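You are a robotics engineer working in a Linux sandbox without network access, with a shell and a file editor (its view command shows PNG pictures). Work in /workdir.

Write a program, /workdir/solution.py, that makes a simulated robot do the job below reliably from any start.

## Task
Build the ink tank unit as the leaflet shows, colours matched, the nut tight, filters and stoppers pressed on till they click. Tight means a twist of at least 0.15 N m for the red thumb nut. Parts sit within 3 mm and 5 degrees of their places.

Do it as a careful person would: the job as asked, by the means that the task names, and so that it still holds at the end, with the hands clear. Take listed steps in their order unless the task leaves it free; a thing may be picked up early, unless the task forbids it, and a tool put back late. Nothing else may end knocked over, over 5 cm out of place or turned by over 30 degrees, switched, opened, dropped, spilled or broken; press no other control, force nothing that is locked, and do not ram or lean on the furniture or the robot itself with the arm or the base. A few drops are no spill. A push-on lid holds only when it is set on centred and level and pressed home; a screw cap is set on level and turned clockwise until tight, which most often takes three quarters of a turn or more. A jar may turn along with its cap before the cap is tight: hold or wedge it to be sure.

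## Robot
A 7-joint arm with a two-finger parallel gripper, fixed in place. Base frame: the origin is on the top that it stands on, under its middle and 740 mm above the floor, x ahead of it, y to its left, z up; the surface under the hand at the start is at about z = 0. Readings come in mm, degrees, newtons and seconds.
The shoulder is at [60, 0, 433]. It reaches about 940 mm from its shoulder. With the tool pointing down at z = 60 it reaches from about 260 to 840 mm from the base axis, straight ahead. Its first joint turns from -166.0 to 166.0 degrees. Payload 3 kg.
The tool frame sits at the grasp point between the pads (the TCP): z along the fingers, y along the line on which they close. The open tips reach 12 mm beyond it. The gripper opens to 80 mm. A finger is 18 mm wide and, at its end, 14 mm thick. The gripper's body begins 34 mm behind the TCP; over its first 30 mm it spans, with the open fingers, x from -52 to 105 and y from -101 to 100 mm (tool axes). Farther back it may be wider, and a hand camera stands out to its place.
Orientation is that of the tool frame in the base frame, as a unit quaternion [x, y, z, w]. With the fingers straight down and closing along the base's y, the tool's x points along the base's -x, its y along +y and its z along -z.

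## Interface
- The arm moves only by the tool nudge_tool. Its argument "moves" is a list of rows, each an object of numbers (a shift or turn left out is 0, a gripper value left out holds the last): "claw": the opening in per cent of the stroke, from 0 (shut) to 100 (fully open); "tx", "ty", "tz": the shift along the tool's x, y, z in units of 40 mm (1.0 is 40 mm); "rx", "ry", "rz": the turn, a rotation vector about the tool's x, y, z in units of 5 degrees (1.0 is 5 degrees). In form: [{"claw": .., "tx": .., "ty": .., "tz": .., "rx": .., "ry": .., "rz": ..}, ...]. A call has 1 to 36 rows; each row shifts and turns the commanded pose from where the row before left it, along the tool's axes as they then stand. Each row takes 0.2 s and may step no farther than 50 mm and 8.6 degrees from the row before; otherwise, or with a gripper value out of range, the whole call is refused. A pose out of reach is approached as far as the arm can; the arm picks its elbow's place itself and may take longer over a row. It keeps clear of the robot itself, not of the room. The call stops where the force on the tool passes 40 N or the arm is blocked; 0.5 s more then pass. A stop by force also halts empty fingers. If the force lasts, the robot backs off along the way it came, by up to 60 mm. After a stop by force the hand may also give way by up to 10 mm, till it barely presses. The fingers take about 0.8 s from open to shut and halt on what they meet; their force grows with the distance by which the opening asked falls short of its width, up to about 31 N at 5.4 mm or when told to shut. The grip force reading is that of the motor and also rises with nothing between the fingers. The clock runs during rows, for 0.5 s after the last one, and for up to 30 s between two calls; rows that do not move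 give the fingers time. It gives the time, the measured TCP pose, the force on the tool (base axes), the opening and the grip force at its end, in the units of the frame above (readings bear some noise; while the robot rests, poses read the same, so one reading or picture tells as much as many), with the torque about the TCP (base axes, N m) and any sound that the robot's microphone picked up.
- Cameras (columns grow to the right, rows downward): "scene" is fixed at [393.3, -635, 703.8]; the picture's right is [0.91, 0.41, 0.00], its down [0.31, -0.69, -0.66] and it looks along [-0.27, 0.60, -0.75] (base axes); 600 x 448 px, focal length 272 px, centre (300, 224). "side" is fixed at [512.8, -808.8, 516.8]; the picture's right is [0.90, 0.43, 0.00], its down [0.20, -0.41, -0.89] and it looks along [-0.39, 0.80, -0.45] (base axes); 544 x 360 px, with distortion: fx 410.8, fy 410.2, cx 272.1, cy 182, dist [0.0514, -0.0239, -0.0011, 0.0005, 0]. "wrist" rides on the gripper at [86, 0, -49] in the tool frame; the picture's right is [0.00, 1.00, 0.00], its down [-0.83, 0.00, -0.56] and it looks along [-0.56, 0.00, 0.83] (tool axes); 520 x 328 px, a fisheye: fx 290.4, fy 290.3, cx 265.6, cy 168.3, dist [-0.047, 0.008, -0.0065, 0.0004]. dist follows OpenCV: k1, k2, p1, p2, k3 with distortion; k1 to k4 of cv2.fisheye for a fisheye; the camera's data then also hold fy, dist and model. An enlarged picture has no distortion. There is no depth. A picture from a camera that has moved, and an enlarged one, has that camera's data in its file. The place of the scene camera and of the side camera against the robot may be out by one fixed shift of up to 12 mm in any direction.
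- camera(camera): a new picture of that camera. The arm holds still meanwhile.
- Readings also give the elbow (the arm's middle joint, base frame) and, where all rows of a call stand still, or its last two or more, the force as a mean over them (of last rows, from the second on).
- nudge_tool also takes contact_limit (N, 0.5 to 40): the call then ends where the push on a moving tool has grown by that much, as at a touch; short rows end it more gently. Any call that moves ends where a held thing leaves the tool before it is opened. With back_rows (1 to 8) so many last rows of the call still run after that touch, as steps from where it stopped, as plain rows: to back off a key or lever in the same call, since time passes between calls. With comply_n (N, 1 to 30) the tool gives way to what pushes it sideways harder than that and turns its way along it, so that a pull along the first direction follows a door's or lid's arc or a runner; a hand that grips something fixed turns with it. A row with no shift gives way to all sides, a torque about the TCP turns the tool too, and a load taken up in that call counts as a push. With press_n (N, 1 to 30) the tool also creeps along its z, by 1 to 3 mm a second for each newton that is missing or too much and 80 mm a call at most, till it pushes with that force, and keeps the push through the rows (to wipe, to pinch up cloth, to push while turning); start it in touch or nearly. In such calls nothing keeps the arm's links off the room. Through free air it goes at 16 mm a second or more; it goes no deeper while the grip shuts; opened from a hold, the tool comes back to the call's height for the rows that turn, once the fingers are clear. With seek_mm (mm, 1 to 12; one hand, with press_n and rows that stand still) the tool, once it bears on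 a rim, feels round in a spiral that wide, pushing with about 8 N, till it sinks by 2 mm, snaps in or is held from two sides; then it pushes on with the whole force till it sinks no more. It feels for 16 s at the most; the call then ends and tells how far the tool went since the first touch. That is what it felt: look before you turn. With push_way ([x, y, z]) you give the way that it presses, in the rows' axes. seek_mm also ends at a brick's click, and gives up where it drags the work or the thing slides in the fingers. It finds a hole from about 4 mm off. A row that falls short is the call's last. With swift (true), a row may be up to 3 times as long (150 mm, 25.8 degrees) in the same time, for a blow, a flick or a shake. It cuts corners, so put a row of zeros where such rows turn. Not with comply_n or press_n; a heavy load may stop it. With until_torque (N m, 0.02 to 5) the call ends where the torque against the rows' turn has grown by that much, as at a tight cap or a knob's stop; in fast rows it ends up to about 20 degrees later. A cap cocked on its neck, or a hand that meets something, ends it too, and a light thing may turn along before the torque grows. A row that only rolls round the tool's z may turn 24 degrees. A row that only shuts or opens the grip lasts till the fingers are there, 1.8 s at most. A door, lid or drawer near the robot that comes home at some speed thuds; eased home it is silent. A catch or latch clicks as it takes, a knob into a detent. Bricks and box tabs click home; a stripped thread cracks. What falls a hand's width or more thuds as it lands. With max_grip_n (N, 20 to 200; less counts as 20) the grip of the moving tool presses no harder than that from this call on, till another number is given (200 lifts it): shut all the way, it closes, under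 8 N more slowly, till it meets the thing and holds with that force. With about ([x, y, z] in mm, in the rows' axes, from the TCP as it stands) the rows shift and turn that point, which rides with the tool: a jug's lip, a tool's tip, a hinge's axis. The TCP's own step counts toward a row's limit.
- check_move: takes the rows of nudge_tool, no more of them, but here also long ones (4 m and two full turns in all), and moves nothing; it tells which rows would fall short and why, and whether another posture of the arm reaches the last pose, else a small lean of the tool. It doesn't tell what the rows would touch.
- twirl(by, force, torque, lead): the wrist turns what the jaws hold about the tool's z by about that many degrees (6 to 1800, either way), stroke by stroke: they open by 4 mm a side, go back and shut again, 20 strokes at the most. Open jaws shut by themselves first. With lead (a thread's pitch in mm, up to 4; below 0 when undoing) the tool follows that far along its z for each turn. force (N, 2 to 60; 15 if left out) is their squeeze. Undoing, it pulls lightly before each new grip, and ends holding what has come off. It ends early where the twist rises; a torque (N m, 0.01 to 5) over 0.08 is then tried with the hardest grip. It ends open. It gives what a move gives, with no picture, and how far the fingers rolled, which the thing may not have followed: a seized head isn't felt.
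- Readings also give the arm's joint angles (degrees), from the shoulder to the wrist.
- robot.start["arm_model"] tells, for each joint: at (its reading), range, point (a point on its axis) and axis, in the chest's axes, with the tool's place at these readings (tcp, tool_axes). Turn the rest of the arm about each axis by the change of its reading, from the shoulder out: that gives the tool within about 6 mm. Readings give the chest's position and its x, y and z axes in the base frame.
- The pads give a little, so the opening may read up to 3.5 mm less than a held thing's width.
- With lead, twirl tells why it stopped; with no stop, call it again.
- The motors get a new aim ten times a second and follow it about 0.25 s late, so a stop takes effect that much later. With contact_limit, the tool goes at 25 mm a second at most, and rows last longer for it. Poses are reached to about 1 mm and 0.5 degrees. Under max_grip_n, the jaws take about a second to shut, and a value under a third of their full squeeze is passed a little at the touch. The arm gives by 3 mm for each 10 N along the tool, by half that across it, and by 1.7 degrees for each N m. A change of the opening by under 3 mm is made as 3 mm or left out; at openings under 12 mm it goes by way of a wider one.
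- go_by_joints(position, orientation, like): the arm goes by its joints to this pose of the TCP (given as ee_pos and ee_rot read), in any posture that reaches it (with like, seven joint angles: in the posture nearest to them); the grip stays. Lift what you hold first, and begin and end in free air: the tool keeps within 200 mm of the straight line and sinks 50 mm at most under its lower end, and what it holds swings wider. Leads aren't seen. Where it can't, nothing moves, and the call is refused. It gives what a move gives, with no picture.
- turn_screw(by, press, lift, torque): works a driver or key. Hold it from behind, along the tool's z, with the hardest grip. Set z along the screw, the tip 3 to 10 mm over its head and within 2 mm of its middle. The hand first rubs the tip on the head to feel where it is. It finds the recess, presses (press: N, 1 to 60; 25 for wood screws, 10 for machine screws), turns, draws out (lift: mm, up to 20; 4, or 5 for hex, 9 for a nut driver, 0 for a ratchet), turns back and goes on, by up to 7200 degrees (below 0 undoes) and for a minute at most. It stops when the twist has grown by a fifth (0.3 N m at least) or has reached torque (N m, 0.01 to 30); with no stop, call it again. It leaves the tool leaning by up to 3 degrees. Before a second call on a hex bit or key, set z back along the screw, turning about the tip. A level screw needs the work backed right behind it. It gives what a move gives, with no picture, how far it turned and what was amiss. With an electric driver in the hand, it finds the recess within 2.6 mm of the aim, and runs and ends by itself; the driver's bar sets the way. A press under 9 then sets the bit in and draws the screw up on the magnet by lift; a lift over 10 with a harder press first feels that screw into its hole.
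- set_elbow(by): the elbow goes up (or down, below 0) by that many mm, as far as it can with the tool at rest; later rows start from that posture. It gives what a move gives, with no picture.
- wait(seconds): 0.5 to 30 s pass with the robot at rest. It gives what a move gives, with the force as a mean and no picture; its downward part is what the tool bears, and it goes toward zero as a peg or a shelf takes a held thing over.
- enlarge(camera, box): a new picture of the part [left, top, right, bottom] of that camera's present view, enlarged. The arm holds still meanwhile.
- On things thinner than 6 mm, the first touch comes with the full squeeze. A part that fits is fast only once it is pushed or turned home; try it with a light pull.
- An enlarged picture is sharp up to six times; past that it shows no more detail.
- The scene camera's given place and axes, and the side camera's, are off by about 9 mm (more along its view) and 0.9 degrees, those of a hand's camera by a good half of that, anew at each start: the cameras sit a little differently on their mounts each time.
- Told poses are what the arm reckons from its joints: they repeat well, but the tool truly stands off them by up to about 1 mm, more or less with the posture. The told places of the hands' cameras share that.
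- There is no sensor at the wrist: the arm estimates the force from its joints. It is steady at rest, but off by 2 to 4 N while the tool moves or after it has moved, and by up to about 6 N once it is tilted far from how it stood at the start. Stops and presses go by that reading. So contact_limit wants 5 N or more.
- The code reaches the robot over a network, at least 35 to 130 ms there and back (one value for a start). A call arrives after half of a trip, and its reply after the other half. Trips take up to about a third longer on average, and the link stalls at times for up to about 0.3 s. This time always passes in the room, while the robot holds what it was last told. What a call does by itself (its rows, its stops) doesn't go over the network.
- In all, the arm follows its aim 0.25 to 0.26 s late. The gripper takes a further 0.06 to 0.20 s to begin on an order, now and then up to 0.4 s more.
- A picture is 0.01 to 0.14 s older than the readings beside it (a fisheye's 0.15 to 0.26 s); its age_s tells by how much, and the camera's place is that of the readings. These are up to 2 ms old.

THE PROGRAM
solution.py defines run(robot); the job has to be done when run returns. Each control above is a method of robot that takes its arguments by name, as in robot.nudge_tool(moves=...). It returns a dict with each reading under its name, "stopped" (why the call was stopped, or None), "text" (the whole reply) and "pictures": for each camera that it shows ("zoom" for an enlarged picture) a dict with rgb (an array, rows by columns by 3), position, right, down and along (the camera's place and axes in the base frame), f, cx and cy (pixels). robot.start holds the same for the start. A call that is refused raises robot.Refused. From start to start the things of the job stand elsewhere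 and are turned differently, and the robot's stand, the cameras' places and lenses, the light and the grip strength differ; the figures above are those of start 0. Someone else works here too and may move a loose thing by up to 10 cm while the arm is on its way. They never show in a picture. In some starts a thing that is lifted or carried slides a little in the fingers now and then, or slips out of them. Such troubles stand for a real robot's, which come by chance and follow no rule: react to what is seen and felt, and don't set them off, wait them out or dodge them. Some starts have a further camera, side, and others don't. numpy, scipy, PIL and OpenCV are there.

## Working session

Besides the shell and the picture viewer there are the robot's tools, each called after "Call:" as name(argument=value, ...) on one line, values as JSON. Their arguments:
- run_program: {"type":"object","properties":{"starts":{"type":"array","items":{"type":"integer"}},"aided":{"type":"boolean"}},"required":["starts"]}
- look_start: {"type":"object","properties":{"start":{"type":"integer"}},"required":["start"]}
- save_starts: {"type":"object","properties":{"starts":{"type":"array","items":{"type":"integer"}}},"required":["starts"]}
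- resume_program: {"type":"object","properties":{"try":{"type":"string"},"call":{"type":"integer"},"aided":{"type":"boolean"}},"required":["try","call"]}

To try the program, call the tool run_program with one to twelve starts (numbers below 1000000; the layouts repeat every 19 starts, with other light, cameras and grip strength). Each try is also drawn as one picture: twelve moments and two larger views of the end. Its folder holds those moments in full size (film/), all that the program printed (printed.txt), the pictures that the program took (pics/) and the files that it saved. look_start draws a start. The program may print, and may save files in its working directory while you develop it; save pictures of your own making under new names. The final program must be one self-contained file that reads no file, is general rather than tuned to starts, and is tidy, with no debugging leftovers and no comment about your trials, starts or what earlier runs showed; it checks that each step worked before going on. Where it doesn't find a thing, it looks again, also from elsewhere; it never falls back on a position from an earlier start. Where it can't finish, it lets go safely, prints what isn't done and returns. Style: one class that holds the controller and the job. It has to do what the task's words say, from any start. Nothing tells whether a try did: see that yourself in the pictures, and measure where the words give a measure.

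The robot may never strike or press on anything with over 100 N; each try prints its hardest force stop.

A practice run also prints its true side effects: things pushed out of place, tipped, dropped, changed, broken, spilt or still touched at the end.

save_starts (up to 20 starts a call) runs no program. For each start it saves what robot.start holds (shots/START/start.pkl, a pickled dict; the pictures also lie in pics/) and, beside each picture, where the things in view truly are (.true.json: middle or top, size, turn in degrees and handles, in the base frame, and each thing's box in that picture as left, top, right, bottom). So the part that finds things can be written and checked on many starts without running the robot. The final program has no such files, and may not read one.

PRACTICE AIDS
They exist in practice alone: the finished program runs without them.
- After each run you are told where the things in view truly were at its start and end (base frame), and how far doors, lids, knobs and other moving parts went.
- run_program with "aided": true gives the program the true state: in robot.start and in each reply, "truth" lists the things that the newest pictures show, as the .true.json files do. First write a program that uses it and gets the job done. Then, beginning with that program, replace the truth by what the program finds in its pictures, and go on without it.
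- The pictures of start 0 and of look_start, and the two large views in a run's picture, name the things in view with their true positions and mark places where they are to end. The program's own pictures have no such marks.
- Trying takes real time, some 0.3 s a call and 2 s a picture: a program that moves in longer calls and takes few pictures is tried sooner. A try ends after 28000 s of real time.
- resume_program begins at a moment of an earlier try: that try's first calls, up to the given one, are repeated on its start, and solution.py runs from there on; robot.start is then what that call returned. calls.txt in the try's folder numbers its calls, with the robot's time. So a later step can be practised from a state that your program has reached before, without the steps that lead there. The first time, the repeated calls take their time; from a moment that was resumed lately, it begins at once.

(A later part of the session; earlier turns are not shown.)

```bash
cd /workdir && cat src/e_sight.py src/f_find.py
```

```text
    # ------------------------------------------------------------------ sight

    def settle_eye(self, view):
        """Places a view's camera by what is known of its mount."""
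        origin = view.tool @ pose(self.camera[:3, 3])
        view.eye = origin @ pose(self.mount[:3], self.mount[3:]) @ np.linalg.inv(origin) @ view.told
        return view

    @staticmethod
    def middle(thing, frame=None):
        return carry(thing.pose if frame is None else frame, (0, 0, MIDDLE[thing.kind]))

    def riders(self, thing):
        """The parts that move with a thing: for the holder, all that sit in the unit."""
        return [part for part in self.things.values() if thing is self.holder and part.begun and part is not self.held]

    def place(self, thing, frame, doubt=None):
        """Notes where a thing is, and how far out that may be."""
        for part in self.riders(thing):
            part.pose = frame @ np.linalg.inv(thing.pose) @ part.pose
        thing.pose, thing.doubt = frame, thing.doubt if doubt is None else doubt

    def members(self, thing, frame, screens):
        """A thing at a pose and the parts that sit fast on it, each with its offset and the boxes that may hide it."""
        group = [(thing, np.eye(4))] + [(part, np.linalg.inv(thing.pose) @ part.pose) for part in self.riders(thing)]
        blocks = {part.name: self.solids(part.kind, frame @ offset, min(part.doubt, 2)) for part, offset in group if len(group) > 1}
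        return [(part, offset, screens + [block for name in blocks if name != part.name for block in blocks[name]])
                for part, offset in group if part is thing or part.seated]

    def contour(self, view, thing, frame, spacing):
        """A thing's whole outline, with that of the parts on it."""
        if self.riders(thing):
            return self.seen_outline(view, self.members(thing, frame, []), frame, spacing)
        return outline(view, thing, frame, spacing)

    @staticmethod
    def seen_outline(view, members, frame, spacing, shift=(0, 0)):
        """The part of some joined things' outline that lies in the picture and behind nothing."""
        found = []
        for thing, offset, screens in members:
            contour = outline(view, thing, frame @ offset, spacing)
            contour.pixels = contour.pixels + shift
            seen = in_picture(view, contour.pixels)
            seen[seen] = ~hidden(view.eye[:3, 3], contour.places[seen], screens + view.hand)
            found.append({key: value[seen] for key, value in vars(contour).items()})
        return SimpleNamespace(**{key: np.concatenate([part[key] for part in found]) for key in found[0]})

    def fit(self, thing, guess, views, search, spread=None, axes=None, slop=0.5, mount=None):
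        """Fits a thing's outline to the edges in the views, starting up to `search` off.

        `spread` tells how far it may shift and turn from the guess along `axes`, and `slop` how far each picture
        may be off. With `mount`, a mean and an information matrix, the camera's mount is fitted as well.
        Gives the pose, the share of the outline that was found, the evidence for it and the new `mount`.
        """
        middle, grain = self.middle(thing, guess), GRAIN[thing.kind]
        members = self.members(thing, guess, self.obstacles(thing, *self.riders(thing)))
        axes = pose(middle) if axes is None else axes
        tilt = 20 if thing.kind in TURNED else 0.1 if thing.kind in ("holder", "leaflet") else 1
        spread = (20, 20, 0.5 if thing is self.holder else 4, tilt, tilt, 20) if spread is None else spread
        shown, scales, shifts = [], [], []
        for view in views:
            scale = view.f / np.linalg.norm(middle - view.eye[:3, 3])
            contour = self.seen_outline(view, members, guess, min(8 / scale, 1.2 * grain))
            if len(contour.tones) >= 12:
                steps = np.arange(-(2 * search // grain), 2 * search // grain + 1) * grain / 2
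                grid = np.array(list(product(steps, steps)))
                agreement = contrasts(view, contour, grid * scale, max(1.2, grain / 2 * scale))
                shown.append(view)
                scales.append(scale)
                shifts.append(grid[np.argmax(agreement - 0.03 * np.linalg.norm(grid, axis=1) / max(search, 1))])
        state = np.concatenate([np.zeros(6), self.mount, np.ravel(shifts)])
        mean, prior = np.zeros(len(state)), np.diag(np.concatenate([spread, np.ones(6), np.full(2 * len(shown), slop)]) ** -2.0)
        mean[6:12], prior[6:12, 6:12] = (self.mount, 1e12 * np.eye(6)) if mount is None else mount
        frame = guess
        for reach in grain * np.array((1.2, 1.0, 0.8, 0.6, 0.45, 0.3, 0.2, 0.2)):
            normal, pull, hits = prior.copy(), prior @ (mean - state), np.zeros(0)
            for index, (view, scale) in enumerate(zip(shown, scales)):
                own = slice(12 + 2 * index, 14 + 2 * index)
                contour = self.seen_outline(view, members, frame, min(6 / scale, 1.2 * grain), state[own] * scale)
                if not len(contour.tones):
                    continue
                misses, strengths = edges(view, contour, max(2.0, reach * scale))
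                rays = contour.places - view.eye[:3, 3]
                depths = (rays @ view.eye[:3, 2])[:, None]
                sideways = contour.normals @ view.eye[:3, :2].T
                slopes = view.f / depths * (sideways - np.sum(sideways * rays, 1, keepdims=True) / depths * view.eye[:3, 2])
                rows = np.zeros((len(rays), len(state)))
                rows[:, 0:3] = slopes @ axes[:3, :3]
                rows[:, 3:6] = np.radians(np.cross(contour.places - carry(axes, state[:3]), slopes) @ axes[:3, :3])
                rows[:, 6:9] = -slopes @ view.tool[:3, :3]
                rows[:, 9:12] = -np.radians(np.cross(rays, slopes) @ view.tool[:3, :3])
                rows[:, own] = contour.normals * scale
                weights = strengths / (1 + (misses / max(0.6, reach * scale / 3)) ** 2) / (1 + (0.3 * scale) ** 2)
                normal += rows.T @ (rows * weights[:, None])
                pull += rows.T @ (misses * weights)
                hits = np.append(hits, strengths * np.exp(-0.5 * (misses / max(0.8, 0.12 * grain * scale)) ** 2))
            state += np.linalg.solve(normal, pull)
            frame = axes @ pose(state[:3], state[3:6]) @ np.linalg.inv(axes) @ guess
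            if mount is not None:
                self.mount = state[6:12].copy()
                shown = [self.settle_eye(view) for view in shown]
        if thing.kind in TURNED:
            frame = pose(self.middle(thing, frame) - middle) @ swung(guess, guess[:3, 2], frame[:3, 2], middle)
        share = hits.sum() / (len(hits) + 4) - 0.02 * np.sum((state[12:] / slop) ** 2) / max(2 * len(shown), 1)
        return SimpleNamespace(pose=frame, share=share, evidence=(share - 0.4) * np.sqrt(len(hits)), views=len(shown),
                               mount=(state[6:12], np.linalg.inv(np.linalg.inv(normal)[6:12, 6:12])))

    @staticmethod
    def attitudes(kind, fallen, floor):
        """The poses in which a thing may rest on a floor, with its middle over the origin."""
        lying, step = (0, 90, 0), YAW_STEP.get(kind, 20)
        if kind == "nut":
            rests = [((0, 0, 0), 7.5, 1)] + [(lying, 12, 180)] * fallen
        elif kind in TURNED:
            rests = [(lying, 8, 360), ((0, 0, 0), MIDDLE[kind], 1), ((0, 180, 0), TURNED[kind][-1][2] - MIDDLE[kind], 1)]
        elif kind == "tank":
            sides = [((0, way, 0), TANK_HALF[0], 360) for way in (90, -90)] + [((way, 0, 0), TANK_HALF[1], 360) for way in (90, -90)]
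            rests = [((0, 0, 0), MIDDLE[kind], 360)] + sides * fallen
        elif kind == "bar":
            rests = [((0, 0, 0), WOOD_TOP - 1, 180)] + [((0, 0, 0), BAR_HALF[2], 180)] * fallen
        else:
            rests = [((0, 0, 0), MIDDLE[kind] - floor, 360)]
        return [pose((0, 0, height + floor), (0, 0, yaw)) @ pose(turn=turn) @ pose((0, 0, -MIDDLE[kind]))
                for turn, height, span in rests for yaw in range(0, span, step)]

    def guesses(self, thing, view, near, radius, fallen):
        """Poses on the floor within a radius of a place at which the thing's outline agrees with the view, each with how well."""
        grain, screens, found = GRAIN[thing.kind], self.obstacles(thing, *self.riders(thing)) + view.hand, []
        eye, size = view.eye[:3, 3], np.array(view.logs.shape[1::-1])
        attitudes = self.attitudes(thing.kind, fallen, max(near[2], TRAY_FLOOR / 2))
        anchor, shifted = np.array((0, 0, MIDDLE[thing.kind])), thing is self.holder and thing.pose is not None
        if shifted:
            attitudes, radius = [turn for turn in attitudes if turn[:3, 0] @ thing.pose[:3, 0] > 0.7], min(radius, 130)
        elif thing.kind in ANCHOR:
            anchor = np.array(ANCHOR[thing.kind])
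        height = carry(attitudes[0], anchor)[2]
        scale = view.f / np.linalg.norm(on_plane(view, view.centre, height) - eye)
        pixels = np.array(list(product(*(np.arange(2, end - 2, max(1.5, grain * scale)) for end in size))))
        logs = view.logs[pixels[:, 1].astype(int), pixels[:, 0].astype(int)]
        likely = toned(logs, thing.colour) > 0.15 if thing.colour in HUES else np.abs(chroma(logs)) < 0.3
        if shifted or thing.kind == "tank" and radius < 50:
            likely[:] = True
        if thing.colour not in HUES and thing.kind != "leaflet" and radius >= 50:
            span, sift, least = {"tank": (50, cv2.MORPH_GRADIENT, 0.3),
                                 "bar": (24, cv2.MORPH_TOPHAT, 0.2)}.get(thing.kind, (30, cv2.MORPH_BLACKHAT, 0.1))
            relief = cv2.morphologyEx(toned(view.logs, "white"), sift, np.ones((int(scale * span) | 1,) * 2, np.uint8))
            likely &= relief[pixels[:, 1].astype(int), pixels[:, 0].astype(int)] > least
        spots = on_plane(view, pixels, height)
        likely &= np.linalg.norm(spots[:, :2] - near[:2], axis=1) < radius
        likely[likely] = ~hidden(eye, spots[likely], screens)
        pixels, spots = pixels[likely], spots[likely]
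        cells = np.round((spots[:, :2] - near[:2]) / (60 * grain ** 0.3)) @ (1, 1000)
        for cell in set(cells):
            some, best = cells == cell, []
            for attitude in attitudes:
                placed = carry(attitude, anchor)
                frame = pose(on_plane(view, pixels[some].mean(axis=0), placed[2]) - placed) @ attitude
                contour = self.contour(view, thing, frame, 2 * grain)
                agreement = contrasts(view, contour, pixels[some] - pixels[some].mean(axis=0), max(1.2, 0.8 * grain * scale))
                top = np.argmax(agreement)
                best.append((agreement[top], pose(on_plane(view, pixels[some][top], placed[2]) - placed) @ attitude))
            found += sorted(best, key=lambda guess: -guess[0])[:12]
        return found

    def polished(self, thing, view, guess):
        """A guess, turned and shifted a little on its floor to where it agrees best with the view."""
        middle, grain = self.middle(thing, guess), GRAIN[thing.kind]
        pixel, depth = project(view, middle)
        step = grain / 2 * view.f / depth
        shifts = step * np.array(list(product(range(-6, 7), repeat=2)))
        frames = [pose(middle, (0, 0, yaw)) @ pose(-middle) @ guess for yaw in np.linspace(-1, 1, 5) * YAW_STEP.get(thing.kind, 20)]
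        agreement = np.array([contrasts(view, self.contour(view, thing, frame, grain), shifts, max(1.2, step)) for frame in frames])
        turn, shift = np.unravel_index(agreement.argmax(), agreement.shape)
        return pose(on_plane(view, pixel + shifts[shift], middle[2]) - middle) @ frames[turn]

    def possible(self, thing, frames):
        """Which poses of a thing are on its seat, or keep out of the stand and of the things whose places are sure."""
        if thing.kind not in ENTRY:
            return [True] * len(frames)
        unsure = [other for other in self.things.values() if other.doubt > (1 if other.colour == "black" else 4)]
        middle, half = self.solids(thing.kind, np.eye(4))[-1 if thing.kind == "stopper" else 0]
        boxes = self.obstacles(thing, *unsure, *self.trays * (thing.kind == "tank"))
        gaps = box_gaps(np.reshape(frames, (-1, 1, 4, 4)) @ middle, half[None], boxes, 1.0)
        return [gap > -8 or thing.tries > 0 and self.over_seat(thing, frame) is not None for gap, frame in zip(gaps, frames)]

    def sightings(self, thing, views, near, radius, fallen=False, tries=9, slop=1.0):
        """Fits of a thing that is sought in the views within a radius of a place on a floor, the best first.

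        A thing that may have fallen may also lie on its side or lean on something.
        """
        guesses = [(*guess, view) for view in views for guess in self.guesses(thing, view, near, radius, fallen)]
        guesses.sort(key=lambda guess: -guess[0])
        tried, fits, size = [], [], 8 * GRAIN[thing.kind]
        for _, guess, view in compress(guesses, self.possible(thing, [guess[1] for guess in guesses])):
            beside = [other for other in tried if np.linalg.norm(self.middle(thing, guess) - self.middle(thing, other)) < size]
            alike = [np.linalg.norm(turn_of(np.linalg.inv(guess) @ other)) < 35 for other in beside]
            if len(tried) < tries and not any(alike) and (len(beside) < 3 or radius < 50):
                tried.append(guess)
                fits.append(self.fit(thing, self.polished(thing, view, guess), views, 5 + 2 * slop, slop=slop))
        if self.riders(thing):
            fits.append(self.fit(thing, thing.pose, views, 8, slop=slop))
        if fits and thing.kind == "tank":
            for step in (90, 180):
                fits += [self.fit(thing, frame, views, 5, slop=slop) for frame in spun(best_of(fits).pose, step)]
        if fallen and thing.kind in ("tank", "bar") and len(views) > 1:
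            spread = (15, 15, 15, 1 if thing.kind == "bar" else 10, 10, 10)
            for fit in sorted(fits, key=lambda fit: -fit.evidence)[:4]:
                for _ in range(2):
                    fit = self.fit(thing, fit.pose, views, 5, spread, fit.pose @ pose((0, 0, MIDDLE[thing.kind])), slop)
                fit.evidence -= 1.0
                fits.append(fit)
        fits = compress(fits, self.possible(thing, [fit.pose for fit in fits]))
        return sorted((fit for fit in fits if fit.views), key=lambda fit: -fit.evidence)

    def find_trays(self, views):
        """Finds the trays by laying the plan of their rim over a chart of all thin wooden things in the views."""
        corner, chart, plans = self.holder.pose[:2, 3] - 720, np.zeros((480, 480), np.float32), []
        spots = np.dstack([*np.meshgrid(*(corner[:, None] + 3 * np.arange(480))), np.full(chart.shape, WOOD_TOP)])
        for view in views:
            wood = cv2.morphologyEx(toned(view.logs, "wood"), cv2.MORPH_TOPHAT, np.ones((15, 15), np.uint8))
            wood = cv2.dilate(wood.clip(max=0.06), np.ones((3, 3), np.uint8))
            chart = np.maximum(chart, cv2.remap(wood, project(view, spots)[0].astype(np.float32), None, cv2.INTER_LINEAR))
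        rim = (np.array(TRAY_HALF) - TRAY_RIM / 2) * ((1, 1), (1, -1), (-1, -1), (-1, 1))
        for yaw in range(180):
            loop = (rim @ pose(turn=(0, 0, yaw))[:2, :2].T / 3 + 72).round().astype(np.int32)
            plans.append(cv2.matchTemplate(chart, cv2.polylines(np.zeros((145, 145), np.float32), [loop], True, 1), cv2.TM_CCORR))
        scores, places = np.array(plans), []
        for tray in self.trays:
            yaw, row, column = np.unravel_index(scores.argmax(), scores.shape)
            places.append(spun(pose((*spots[row + 72, column + 72, :2], 0), (0, 0, yaw)), 180))
            scores[:, max(row - 70, 0):row + 70, max(column - 70, 0):column + 70] = 0
            tray.pose = None
        pairs = [[best_of(self.fit(tray, frame, views, 3, (5, 5, 0.1, 0.02, 0.02, 2), slop=1.0) for frame in frames)
                  for tray, frames in zip(self.trays, order)] for order in (places, places[::-1])]
        for tray, fit in zip(self.trays, max(pairs, key=lambda pair: pair[0].evidence + pair[1].evidence)):
            if fit.share < SEEN - 0.1:
                raise RuntimeError(f"I don't find the {tray.name}")
            self.place(tray, raised(fit.pose, -fit.pose[2, 3]), 1.0)
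            if tray.home is None or np.linalg.norm((tray.pose - tray.home)[:3, 3]) > TRAY_PLAY + 10:
                tray.home = tray.pose

    # ------------------------------------------------------------------ finding things

    def go_high(self, azimuth):
        """Takes the hand high over the table, close to the robot. Tells whether it got there."""
        joints, costs = self.postures((pose(turn=(0, 0, azimuth)) @ hand_pose((380, 0, 390), 0, 14))[None], self.obstacles())
        return costs[0] < np.inf and self.travel(joints[0])

    def mount_by_fingers(self):
        """What a picture of the fingers tells of the camera's mount."""
        self.set_opening(SIGHT_GAP)
        view = self.look(carry(self.tool, (0, 0, PAD_Z)), 100)
        self.set_opening(80)
        view.hand, fits = [], []
        unknown = np.zeros(6), np.diag(np.repeat((6, 0.6), 3) ** -2.0)
        for depth in range(-16, 17, 4):
            self.mount = np.append(depth * unit(self.camera[:3, 3]), np.zeros(3))
            fits.append(self.fit(SimpleNamespace(kind="fingers", colour=None), view.tool, [self.settle_eye(view)], 14,
                                 spread=(0.2, 0.1, 0.3, 0.1, 0.1, 0.1), axes=view.tool, slop=0.1, mount=unknown))
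        best = max(fits, key=lambda fit: fit.share)
        mount = best.mount if best.share > SEEN else unknown
        self.mount = mount[0]
        return mount

    def get_bearings(self):
        """Finds the holder and the leaflet, and learns from close looks at the holder how the camera is mounted."""
        holder, first, views, mount = self.holder, heading(self.tool[:3, 3]), [], None
        for azimuth in [first] + sorted(range(-140, 141, 35), key=lambda angle: abs(angle) + 0.5 * abs(angle - first)):
            if not self.go_high(azimuth):
                continue
            mount = mount or self.mount_by_fingers()
            views.append(self.look(carry(self.tool @ self.camera, (0, 0, 500)), 2000))
            if holder.pose is None:
                self.take_best(holder, self.sightings(holder, views[-1:], np.zeros(3), 1000, tries=3))
            if holder.pose is not None and len(views) > 2:
                self.take_best(self.leaflet, self.sightings(self.leaflet, views, holder.pose[:3, 3], 350, tries=4))
            if self.leaflet.pose is not None:
                break
        else:
            raise RuntimeError("I don't find the holder and the leaflet")
        views = []
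        for distance, slant in ((330, 20), (300, 34), (300, 34), (260, 44), (240, 24)):
            if self.face(self.middle(holder), distance, [(slant, 0)], views, [holder], holder.pose[:3, 1]):
                views.append(self.look(self.middle(holder), 270))
                level = raised(holder.pose, TABLE - holder.pose[2, 3])
                fit = self.fit(holder, level, views, 8, slop=0.5, mount=mount)
                if fit.share > SEEN:
                    self.place(holder, fit.pose, 0.5)
                else:
                    self.mount = mount[0]
                    views = [self.settle_eye(view) for view in views[:-1]]

    def take_best(self, thing, fits):
        """Notes the best of the fits as the thing's rough place, if it is good enough."""
        if fits and fits[0].share > SEEN:
            self.place(thing, fits[0].pose, 4.0)

    def sweep(self, spots, towards=None):
        """Pictures from above of wide patches of the table."""
        return [self.look(spot, 430) for spot in spots if self.face(spot, 430, [(20, 0), (5, 0)], towards=towards)]

    def sweep_table(self, towards=None):
        patches = ((-400, -170), (-400, 90), (-130, 130), (-130, -170), (130, -170), (130, 130), (400, 90), (400, -170))
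        return self.sweep(carry(self.holder.pose, [(x, y, 10) for x, y in patches]), towards)

    def survey(self):
        """Finds roughly where all the parts lie, and what ground they lie on."""
        views, doubtful = self.sweep_table(), []
        self.find_trays(views)
        for thing in self.things.values():
            if thing.pose is None:
                fits = self.sightings(thing, views, self.holder.pose[:3, 3], 750, tries=15 if thing.colour == "black" else 9)
                self.take_best(thing, fits)
                if not fits or fits[0].share < SEEN + 0.12:
                    doubtful.append((thing, fits))
        for thing, fits in doubtful:
            if not self.follow_up(thing, fits, []):
                self.search(thing, self.holder.pose[:3, 3])
        places = [self.middle(thing) for thing in self.things.values()]
        places += list(corners(self.floors()[1:]))
        places += list(carry(self.leaflet.pose, [(side * LEAFLET_WIDTH / 2, 0, 0) for side in (-1, 1)]))
        self.known_ground, self.holder.home = cv2.convexHull(np.array(places, np.float32)[:, :2].copy()), self.holder.pose

    def rested(self, thing, frame):
        """A fitted pose, set down on the floor that it nearly touches; a turned part's y axis is made level."""
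        middle, least = self.middle(thing, frame), {"bar": 0.025, "tank": 0.05}.get(thing.kind, 0.1)
        if thing.kind in TURNED and abs(frame[2, 2]) < 0.98:
            slope = np.degrees(np.arccos(np.clip(frame[2, 2], -1, 1)))
            frame = pose(middle, (0, 0, heading(frame[:3, 2]))) @ pose(turn=(0, slope, 0)) @ pose((0, 0, -MIDDLE[thing.kind]))
        frame = swung(frame, frame[:3, :3] @ np.where(np.abs(frame[2, :3]) > least, frame[2, :3], 0), (0, 0, 1), middle)
        lowest = corners(self.solids(thing.kind, frame))[:, 2].min()
        return raised(frame, self.floor_at(middle) - lowest) if lowest < self.floor_at(middle) + 3 else frame

    def settled(self, thing, frame, views, search=3):
        """Fits a thing anew as it rests, free only to shift and turn on the floor."""
        return self.fit(thing, self.rested(thing, frame), views, search, spread=(5, 5, 0.02, 0.02, 0.02, 10))

    def examine(self, thing):
        """Looks closely, from two sides, for a thing where it is thought to be. Tells whether it is there."""
        (distance, span), near, views = CLOSE_UP[thing.kind], self.middle(thing), []
        lowest = corners(self.solids(thing.kind, thing.pose))[:, 2].min()
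        ground = np.append(near[:2], lowest if lowest > WOOD_TOP + 5 else 0)
        for _ in range(3):
            if not self.face(near, distance, [(34, 0), (14, 20), (20, 0)], views, [thing, *self.riders(thing)]):
                break
            views.append(self.look(near, span))
            if len(views) > 1:
                fits = self.sightings(thing, views, ground, 60 if thing is self.holder else 25, fallen=True, slop=0.6)
                if fits and fits[0].share > SEEN + 0.2 * (thing.kind == "bar") and fits[0].views > 1:
                    self.place(thing, self.settled(thing, fits[0].pose, views).pose, 0.5)
                    self.watch_trays(views)
                    return True
                if not fits or fits[0].share < SEEN - 0.15:
                    break
        thing.doubt = 5.0
        return False

    def follow_up(self, thing, fits, empty):
        """Examines the best of the fits, but for the places that proved empty. Tells whether it found the thing."""
        count, before = len(empty), thing.pose
        for fit in fits:
            spot = self.middle(thing, fit.pose)
            if fit.share > SEEN - 0.12 and len(empty) < count + 3 and all(np.linalg.norm(spot - other) > 20 for other in empty):
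                self.place(thing, fit.pose, 5.0)
                if self.examine(thing):
                    return True
                empty.append(spot)
        self.place(thing, before)
        return False

    def search(self, thing, near):
        """Finds a thing round about a place, else anywhere on the table or on the unit."""
        ground = np.append(near[:2], 0)
        tops = [np.append(self.holder.pose[:2, 3], top) for top in (BAY_RIM, BAY_FLOOR + TANK_HEIGHT + 3) if thing is not self.holder]
        for rounds in (((False, 0), (False, 120), (True, 240)), ((True, 0), (True, 120))):
            empty = []
            for wide, towards in rounds:
                towards = pose(turn=(0, 0, towards))[:3, 0]
                views = self.sweep_table(towards) if wide else self.sweep([ground], towards)
                fits = self.sightings(thing, views, ground, 1000, fallen=True, tries=15)
                fits += [fit for top in tops for fit in self.sightings(thing, views, top, 120, fallen=True, tries=4)]
                if self.follow_up(thing, sorted(fits, key=lambda fit: -fit.evidence), empty):
                    return
        raise RuntimeError(f"I don't find the {thing.name}")

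    def locate(self, thing):
        """Finds a thing exactly: where it was last seen, or else wherever it has got to."""
        if not self.examine(thing):
            self.search(thing, self.middle(thing))

    def watch_trays(self, views):
        """Renews where the trays stand from close views, and finds them anew if one has gone from its place."""
        for tray in self.trays:
            fit = self.fit(tray, tray.pose, views, 3, (2, 2, 0.1, 0.02, 0.02, 0.4))
            if fit.evidence > 0.5:
                self.place(tray, raised(fit.pose, -fit.pose[2, 3]))
            elif fit.evidence < -2.5:
                self.find_trays(self.sweep_table())
                return

    def watch_tanks(self, near):
        """Follows up any loose tank near a place that no longer stands where it stood."""
        loose = [thing for thing in self.things.values() if thing.kind == "tank" and not thing.seated
                 and thing.pose is not None and 1 < np.linalg.norm(self.middle(thing) - near) < 280]
        view = self.look(near, 2000) if loose else None
        for thing in loose:
            fit = self.fit(thing, thing.pose, [view], 5, slop=1.0)
            if fit.views and fit.evidence < -0.5:
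                self.locate(thing)
```

```bash
cd /workdir && cat src/g_plan.py
```

```text
    # ------------------------------------------------------------------ planning

    def ways_down(self, tools, boxes, opening, rise, closed=None, load=(), spare=0.0, back=raised):
        """For tool poses that are come at from `rise` back, as a rule above: the joints there, and a cost (inf: barred)."""
        joints, costs = np.zeros((len(tools), 7)), np.full(len(tools), np.inf)
        gaps = np.where(self.clearance(tools, self.floors(), opening, closed, most=1.0) > 0, 8.0, 0.0)
        for lift in [height for height in (0, 4, 10, 20, 40, 70) if height < rise] + [rise]:
            free = gaps > 0
            gaps[free] = np.minimum(gaps[free], self.clearance(
                back(tools[free], lift), boxes, opening, None if lift else closed, load, most=8.0) - spare)
        free = np.flatnonzero(gaps > 0)
        if len(free):
            joints[free], costs[free] = self.postures(tools[free], boxes, back(tools[free], rise))
            costs[free] += 6 / (gaps[free] + 1)
        return joints, costs

    def holds(self, kind, frame):
        """How the pads may close on a thing.

        Each hold has the direction, the thing's width that way, good places for the pads' middle,
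        points of which they must cover one, and a cost.
        """
        if kind == "holder":
            width, heights = NUT_HANDLE if self.things["thumb nut"].begun else STUD_HANDLE
            walls = [(side * x, y, BAY_RIM + 1.5) for x in WALL_X for y in (6, 13) for side in (1, -1)]
            return [(frame[:3, 0], 3.5, walls, np.subtract(walls, (0, 0, 3)), 0)] + [
                (turn[:3, 1], width, on_axis(heights), on_axis((97, 103)), 4) for turn in spun(frame, 15)[:12]]
        if kind in ("tray", "rack"):
            rims = [np.array([np.insert([share, 1], axis, side) for side in (-1, 1) for share in np.linspace(-0.8, 0.8, 9)])
                    * (*np.subtract(TRAY_HALF, TRAY_RIM / 2), WOOD_TOP) for axis in (0, 1)]
            return [(frame[:3, axis], TRAY_RIM, rim, rim - (0, 0, 3), 0) for axis, rim in enumerate(rims)]
        along = on_axis(GRIP_AT[kind])
        if kind == "tank":
            core = list(product((-12, 0, 12), (-17, -8, 0, 8, 17), range(11, 72, 5)))
            return [(frame[:3, axis], 2 * TANK_HALF[axis], along, core, 0) for axis in (1, 0)]
        if kind == "bar":
            return [(frame[:3, axis], 2 * BAR_HALF[axis], along, list(product((-9, 0, 9), (-2, 2), (-2, 2))), 0) for axis in (1, 2)]
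        (radius, foot, top, _, _), length = max(TURNED[kind]), TURNED[kind][-1][2]
        widest, ends = on_axis(np.linspace(foot + 1.5, top - 1.5, 6)), ring(min(TURNED[kind])[0] - 1.2, length / 2)
        if abs(frame[2, 2]) > 0.8:
            return [(turn[:3, 1], 2 * radius, along, widest, 0) for turn in spun(frame, 15)[:12]]
        return [(frame[:3, 1], 2 * radius, along, widest, 0),
                (frame[:3, 2], length, [(0, y, length / 2) for y in (0, -4, 4)], ends, 3)]

    def grasps(self, kind, frame, awkward=0):
        """Ways to take a part at a pose: the tool's pose, the part's pose in the shut hand, widths and a cost.

        The pads may meet it askew or rolled; as they shut they square it up, unless it is a turned part that lies.
        Awkward grasps go farther in that, and the most awkward ones take it anywhere, even with the pads' edges.
        """
        floor, rolls = self.floor_at(frame[:3, 3]), (0, -10, 10, -20, 20)
        lying = bool(kind in TURNED and abs(frame[2, 2]) <= 0.8)
        if awkward:
            skews = list(product(range(-44, 45, 11) if lying else (0, -10, 10), rolls))
        else:
            skews = [(0, roll) for roll in rolls[:5 if kind == "bar" else 3 if lying else 1]] + [(-18, 0), (18, 0)] * lying
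        found = []
        for normal, width, places, spots, penalty in self.holds(kind, frame):
            if abs(normal[2]) > 0.4:
                continue
            places = carry(frame, places)
            if awkward > 1:
                start, step = (carry(frame, (0, 0, 45)), 10) if kind == "tank" else (places[0], 4)
                places = [start + step * (way * unit(np.cross(normal, (0, 0, 1))) + (0, 0, up))
                          for way in (0, -1, 1, -2, 2, -3, 3) for up in range(3 + (kind == "tank"))]
            for side, pitch, (skew, roll) in product((90, -90), PITCHES, skews):
                hand = hand_pose((0, 0, 0), heading(normal) + side + skew, pitch, roll)
                opening = width + SLACK + 0.2 * (abs(skew) + abs(roll) * (kind not in TURNED))
                lowest = carry(hand, corners(self.hand_boxes(opening)[-6:]))[:, 2].min()
                closing = normal if lying else hand[:3, 1] * np.sign(hand[:3, 1] @ normal)
                square = swung(np.eye(4), normal, closing, (0, 0, 0))
                for rank, place in enumerate(places):
                    tool = hand.copy()
                    tool[:3, 3], square[:3, 3] = place - PAD_Z * hand[:3, 2], place - square[:3, :3] @ place
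                    rise = max(0.0, floor + 1.0 - lowest - tool[2, 3])
                    tool[2, 3] += rise
                    grip = np.linalg.solve(tool, square @ frame)
                    if kind in ("nut", "bar") and grip[2, 2] > 0:
                        grip = grip @ pose((0, 0, 2 * MIDDLE[kind]), (180, 0, 0))
                    bites = np.min(PAD_HALF - np.abs(carry(grip, spots) - (0, 0, PAD_Z))[:, ::2], axis=1)
                    bite = np.median(bites) if lying and skew else bites.max()
                    if bite > (1.5 if awkward > 1 else 2.5):
                        cost = penalty + rank / len(places) + abs(pitch) / 25 + abs(skew) / 5 + abs(roll) / 3 + rise / 8 + 20 / bite ** 2
                        found.append(SimpleNamespace(tool=tool, grip=grip, width=width, opening=opening, cost=cost))
        return found

    def takes(self, thing, grasps):
        """Those of the grasps that the arm can make, cheapest first, and only one of those that hold the part alike."""
        boxes, own = self.obstacles(thing), self.solids(thing.kind, thing.pose)
        if thing is self.holder:
            del own[1]  # the bays, which the fingers may enter
        for opening, width in {(grasp.opening, grasp.width) for grasp in grasps}:
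            alike = [grasp for grasp in grasps if (grasp.opening, grasp.width) == (opening, width)]
            tools = np.array([grasp.tool for grasp in alike])
            joints, costs = self.ways_down(tools, boxes, opening, APPROACH, closed=width)
            barred = costs == np.inf
            joints[barred], costs[barred] = self.ways_down(tools[barred], boxes, opening, APPROACH, closed=width, back=backed)
            costs[self.clearance(tools, own, opening, most=2.0) < 0.8] = np.inf
            for grasp, above, cost, slanting in zip(alike, joints, costs, barred):
                repeats = sum(np.abs(grasp.tool[:3, :3] - tool[:3, :3]).max() < 0.2 for tool in thing.failed)
                grasp.joints, grasp.cost = above, grasp.cost + cost + 5 * repeats + 3 * slanting
                grasp.start = (backed if slanting else raised)(grasp.tool, APPROACH) if cost < np.inf else None
        found = {}
        for grasp in sorted((grasp for grasp in grasps if grasp.cost < np.inf), key=lambda grasp: grasp.cost):
            key = grasp.grip[:3, 2 * (thing.kind in TURNED):] * (20, 20, 20, 1)[2 * (thing.kind in TURNED):]
            found.setdefault(tuple(np.round(key).astype(int).ravel()), grasp)
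        return list(found.values())

    def seat(self, thing):
        """The pose that a part has in the finished unit."""
        top = BAY_FLOOR + TANK_HEIGHT
        if thing.kind in PORT_Y:
            sunk = TANK_HEIGHT + PORT_HEIGHT - ENTRY[thing.kind]
            return self.things[f"{thing.colour} tank"].pose @ pose((0, PORT_Y[thing.kind], sunk))
        return self.holder.pose @ pose({"tank": (BAY_X.get(thing.colour, 0), 0, BAY_FLOOR),
                                        "bar": (0, 0, top + BAR_HALF[2]),
                                        "nut": (0, 0, top + 2 * BAR_HALF[2])}[thing.kind])

    @staticmethod
    def fit_grip(kind, grip):
        """Whether a part that lies so in the hand can be set into the unit."""
        if kind in ("tank", "bar"):
            return abs(grip[1, 1]) > 0.99 and lean_of(grip) < (47 if kind == "tank" else 25)
        return abs(grip[1, 2]) < 0.1 and lean_of(grip) < (3 if kind == "nut" else 55)

    def twirl_costs(self, joints):
        """Costs of postures for turning the nut, which rolls the fifth and the last joint forward."""
        return np.abs(joints[:, 6] - self.limits[6].mean() + 70) / 20 + np.maximum(joints[:, 4] - 60, 0) / 5

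    def setting(self, thing, grip, width, spare=0.4):
        """The cheapest way to set a part, held so, into the unit: its turn on its seat, the joints above and a cost."""
        spins = spun(np.eye(4), {"tank": 360, "bar": 180, "nut": 20}.get(thing.kind, 10))
        joints, costs = self.ways_down(self.seat(thing) @ spins @ np.linalg.inv(grip), self.obstacles(thing),
                                       width + RELEASE, HOVER[thing.kind], closed=width - 2, spare=spare)
        if thing.kind == "nut":
            costs += self.twirl_costs(joints)
        return SimpleNamespace(spin=spins[costs.argmin()], joints=joints[costs.argmin()], cost=costs.min())

    def direct_take(self, thing):
        """The best grasp with which the part can go straight into the unit, or None."""
        best, least, floor = None, np.inf, np.inf
        grasps = [grasp for grasp in self.grasps(thing.kind, thing.pose) if self.fit_grip(thing.kind, grasp.grip)]
        for take in self.takes(thing, grasps)[:40]:
            if take.cost + min(floor, 8) - 2 < least:
                cost = self.setting(thing, take.grip, take.width).cost
                floor = min(floor, cost)
                if take.cost + cost < least:
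                    best, least = take, take.cost + cost
        return best

    def free_spots(self, thing):
        """Clear places on the table or in a tray, between the things that were found there."""
        radius = {"bar": 105, "tank": 42}.get(thing.kind, 32)
        spots = np.array([spot for spot in carry(self.holder.pose, list(product(range(-520, 521, 40), range(-280, 281, 40), [0])))
                          if cv2.pointPolygonTest(self.known_ground, (spot[0], spot[1]), True) > 25])
        frames = np.array([[pose(spot + (0, 0, 61))] for spot in spots])
        boxes = self.obstacles(thing) + self.solids("holder", self.holder.home)
        gaps = box_gaps(frames, np.array([(radius, radius, 60.0)]), boxes, most=50.0)
        chosen = []
        for index in np.argsort(np.linalg.norm(spots - self.middle(thing), axis=1) / 20 - gaps):
            if gaps[index] > -70 * (thing.kind == "bar") and all(np.linalg.norm(spots[index] - spot) > 70 for spot in chosen):
                chosen.append(spots[index])
        if not chosen:
            raise RuntimeError(f"I find no clear place for the {thing.name}")
        return chosen[:12]

    def resting_poses(self, thing):
        """Sets of poses on clear places for a part, the best set first: upright, lying if it rolls, and as it lay.

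        Each pose has a cost, which is low where the part can be taken so as to set it in, or else to stand it up.
        """
        spots, boxes, up = self.free_spots(thing), self.obstacles(thing), np.abs(thing.pose[2, :3]).argmax()
        flat = swung(thing.pose, thing.pose[:3, up] * thing.pose[2, up], (0, 0, 1), (0, 0, 0))
        for attitude in [np.eye(4)] + [pose(turn=(0, 90, 0))] * (thing.kind in TURNED) + [flat]:
            frame = pose(-self.middle(thing, attitude)) @ attitude
            frame = raised(frame, -corners(self.solids(thing.kind, frame))[:, 2].min())
            goals = np.array([turn @ frame for spot in spots for turn in spun(pose((*spot[:2], self.floor_at(spot))), 20)])
            costs = np.full(len(goals), 30.0)
            grasps = sorted((grasp for grasp in self.grasps(thing.kind, goals[0]) if lean_of(grasp.grip) < 55),
                            key=lambda grasp: (not self.fit_grip(thing.kind, grasp.grip), grasp.cost))
            fit = (grasp for grasp in grasps[:20] if self.setting(thing, grasp.grip, grasp.width).cost < np.inf)
            if grasps:
                grasp = next(fit, grasps[0])
                tools = goals @ np.linalg.inv(goals[0]) @ grasp.tool
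                costs = np.minimum(costs, self.ways_down(tools, boxes, grasp.opening, APPROACH)[1])
            yield goals, costs + np.linalg.norm(goals[:, :2, 3] - self.middle(thing)[:2], axis=1) / 150

    def laying(self, thing, grip, width, goals, costs):
        """The cheapest way to put a part, held so, down at one of the goals: the tool's pose, the joints above, a cost.

        Where the hand needs the room, the part is let go a little tilted, or just off the floor if it is to lie.
        """
        if thing.kind in TURNED:
            grip = grip @ pose(turn=(0, 0, heading(grip[2])))
        load, boxes, lying = self.solids(thing.kind, grip, 3.0), self.obstacles(thing), bool(abs(goals[0][2, 2]) < 0.9)
        fingers = [(frame, half + 0.5) for frame, half in self.hand_boxes(width + SLACK)[-6:]]
        outermost = corners(self.solids(thing.kind, grip) + fingers * lying).T
        floors = goals[:, 2, 3] + (goals[:, 2, :3] @ corners(self.solids(thing.kind, np.eye(4))).T).min(axis=1)
        tilts = (6, 9, 12, 15) + (22, 30) * lying
        for limit, tilt in product((25, np.inf), [0] + [way * tilt for tilt in tilts for way in (1, -1)]):
            tools = goals @ np.linalg.inv(grip) @ pose(turn=(0, tilt, 0))
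            tools[:, 2, 3] = floors - (tools[:, 2, :3] @ outermost).min(axis=1)
            some = np.flatnonzero((tools[:, 2, 2] < -0.55) & (costs < limit))
            joints, extra = self.ways_down(tools[some], boxes, width + SLACK, APPROACH, load=load)
            extra += costs[some] + abs(tilt) / 2
            if extra.min(initial=np.inf) < np.inf:
                return SimpleNamespace(tool=tools[some[extra.argmin()]], joints=joints[extra.argmin()], cost=extra.min())
        return None

    def roundabout_take(self, thing, awkward):
        """A grasp with which the part can be put down again so that it is better to take, or None."""
        takes, best, least = {}, None, np.inf
        for take in self.takes(thing, self.grasps(thing.kind, thing.pose, awkward)):
            takes.setdefault(tuple(np.round(20 * take.grip[:3, 2]).astype(int)), take)
        for goals, costs in self.resting_poses(thing) if takes else []:
            for take in takes.values():
                laying = take.cost + 6 < least and self.laying(thing, take.grip, take.width, goals, costs)
                if laying and take.cost + laying.cost < least:
                    best, least = take, take.cost + laying.cost
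            if best:
                break
        return best

    def cargo(self, carrier):
        """The parts that lie on a tray or sit in the unit."""
        return self.riders(carrier) + [part for part in self.things.values() if carrier.colour == "wood" and part.kind in ENTRY
                                       and on_tray(carrier.pose, self.middle(part))]

    def tray_shifts(self, thing):
        """Small shifts of a tray that would give the hand room at a part on it or beside it, the best first."""
        found, start = [], thing.pose
        for tray, turn in product(self.trays, spun(np.eye(4), 30)):
            before, cargo = tray.pose, self.cargo(tray)
            shift = pose(tray.home[:3, 3] + TRAY_PLAY * turn[:3, 0] - before[:3, 3])
            if not on_tray(before, self.middle(thing), 40) or not self.clear_steps(tray, np.array([np.eye(4), shift])).all():
                continue
            tray.pose, thing.pose = shift @ before, shift @ start if any(part is thing for part in cargo) else start
            takes = self.takes(thing, self.grasps(thing.kind, thing.pose, 1))
            tray.pose, thing.pose = before, start
            if takes:
                found.append((takes[0].cost + 10 / len(takes), tray, shift[:3, 3]))
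        return [option[1:] for option in sorted(found, key=lambda option: option[0])]

    def clear_steps(self, thing, steps):
        """After which of some moves, the first of them none, the unit or a tray is clear of the things round it."""
        frames, halves = (np.array(column) for column in zip(*self.solids(thing.kind, thing.pose)[:4]))
        gaps = box_gaps(steps[:, None] @ frames, halves, self.obstacles(thing, *self.cargo(thing)))
        return gaps > min(gaps[0], 0) - 4

    def way_up(self):
        """Tool poses that take the hand and its load up from where they are, round anything that overhangs them."""
        boxes, load, plans = self.obstacles(), self.load(), []
        least = min(self.clearance(self.tool, boxes, self.gap, load=load)[0] - 0.5, 2.0)
        for lift, far, angle in [(16, 0, 0)] + list(product((16, 2), (15, 25, 50, 75, 110), range(0, 360, 30))):
            aside = pose(turn=(0, 0, angle))[:3, 0] * far + (0, 0, 16)
            shifts = np.vstack([np.linspace((0, 0, lift), aside, 8), np.linspace(aside, aside + (0, 0, 110), 12)])
            gap = self.clearance(np.array([pose(shift) for shift in shifts]) @ self.tool, boxes, self.gap, load=load).min()
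            if any(gap <= plan[0] for plan in plans):
                continue
            stations = [pose(shift) @ self.tool for shift in [(0, 0, lift), aside] * (far > 0) + [aside + (0, 0, APPROACH - 16)]]
            rows = [row for start, end in zip([self.tool] + stations, stations) for row in self.rows(end, 10.0, start=start)]
            if "fall short" not in self.robot.check_move(moves=rows)["text"]:
                plans.append((gap, stations))
                if gap > least:
                    break
        return plans[-1][1] if plans else []
```

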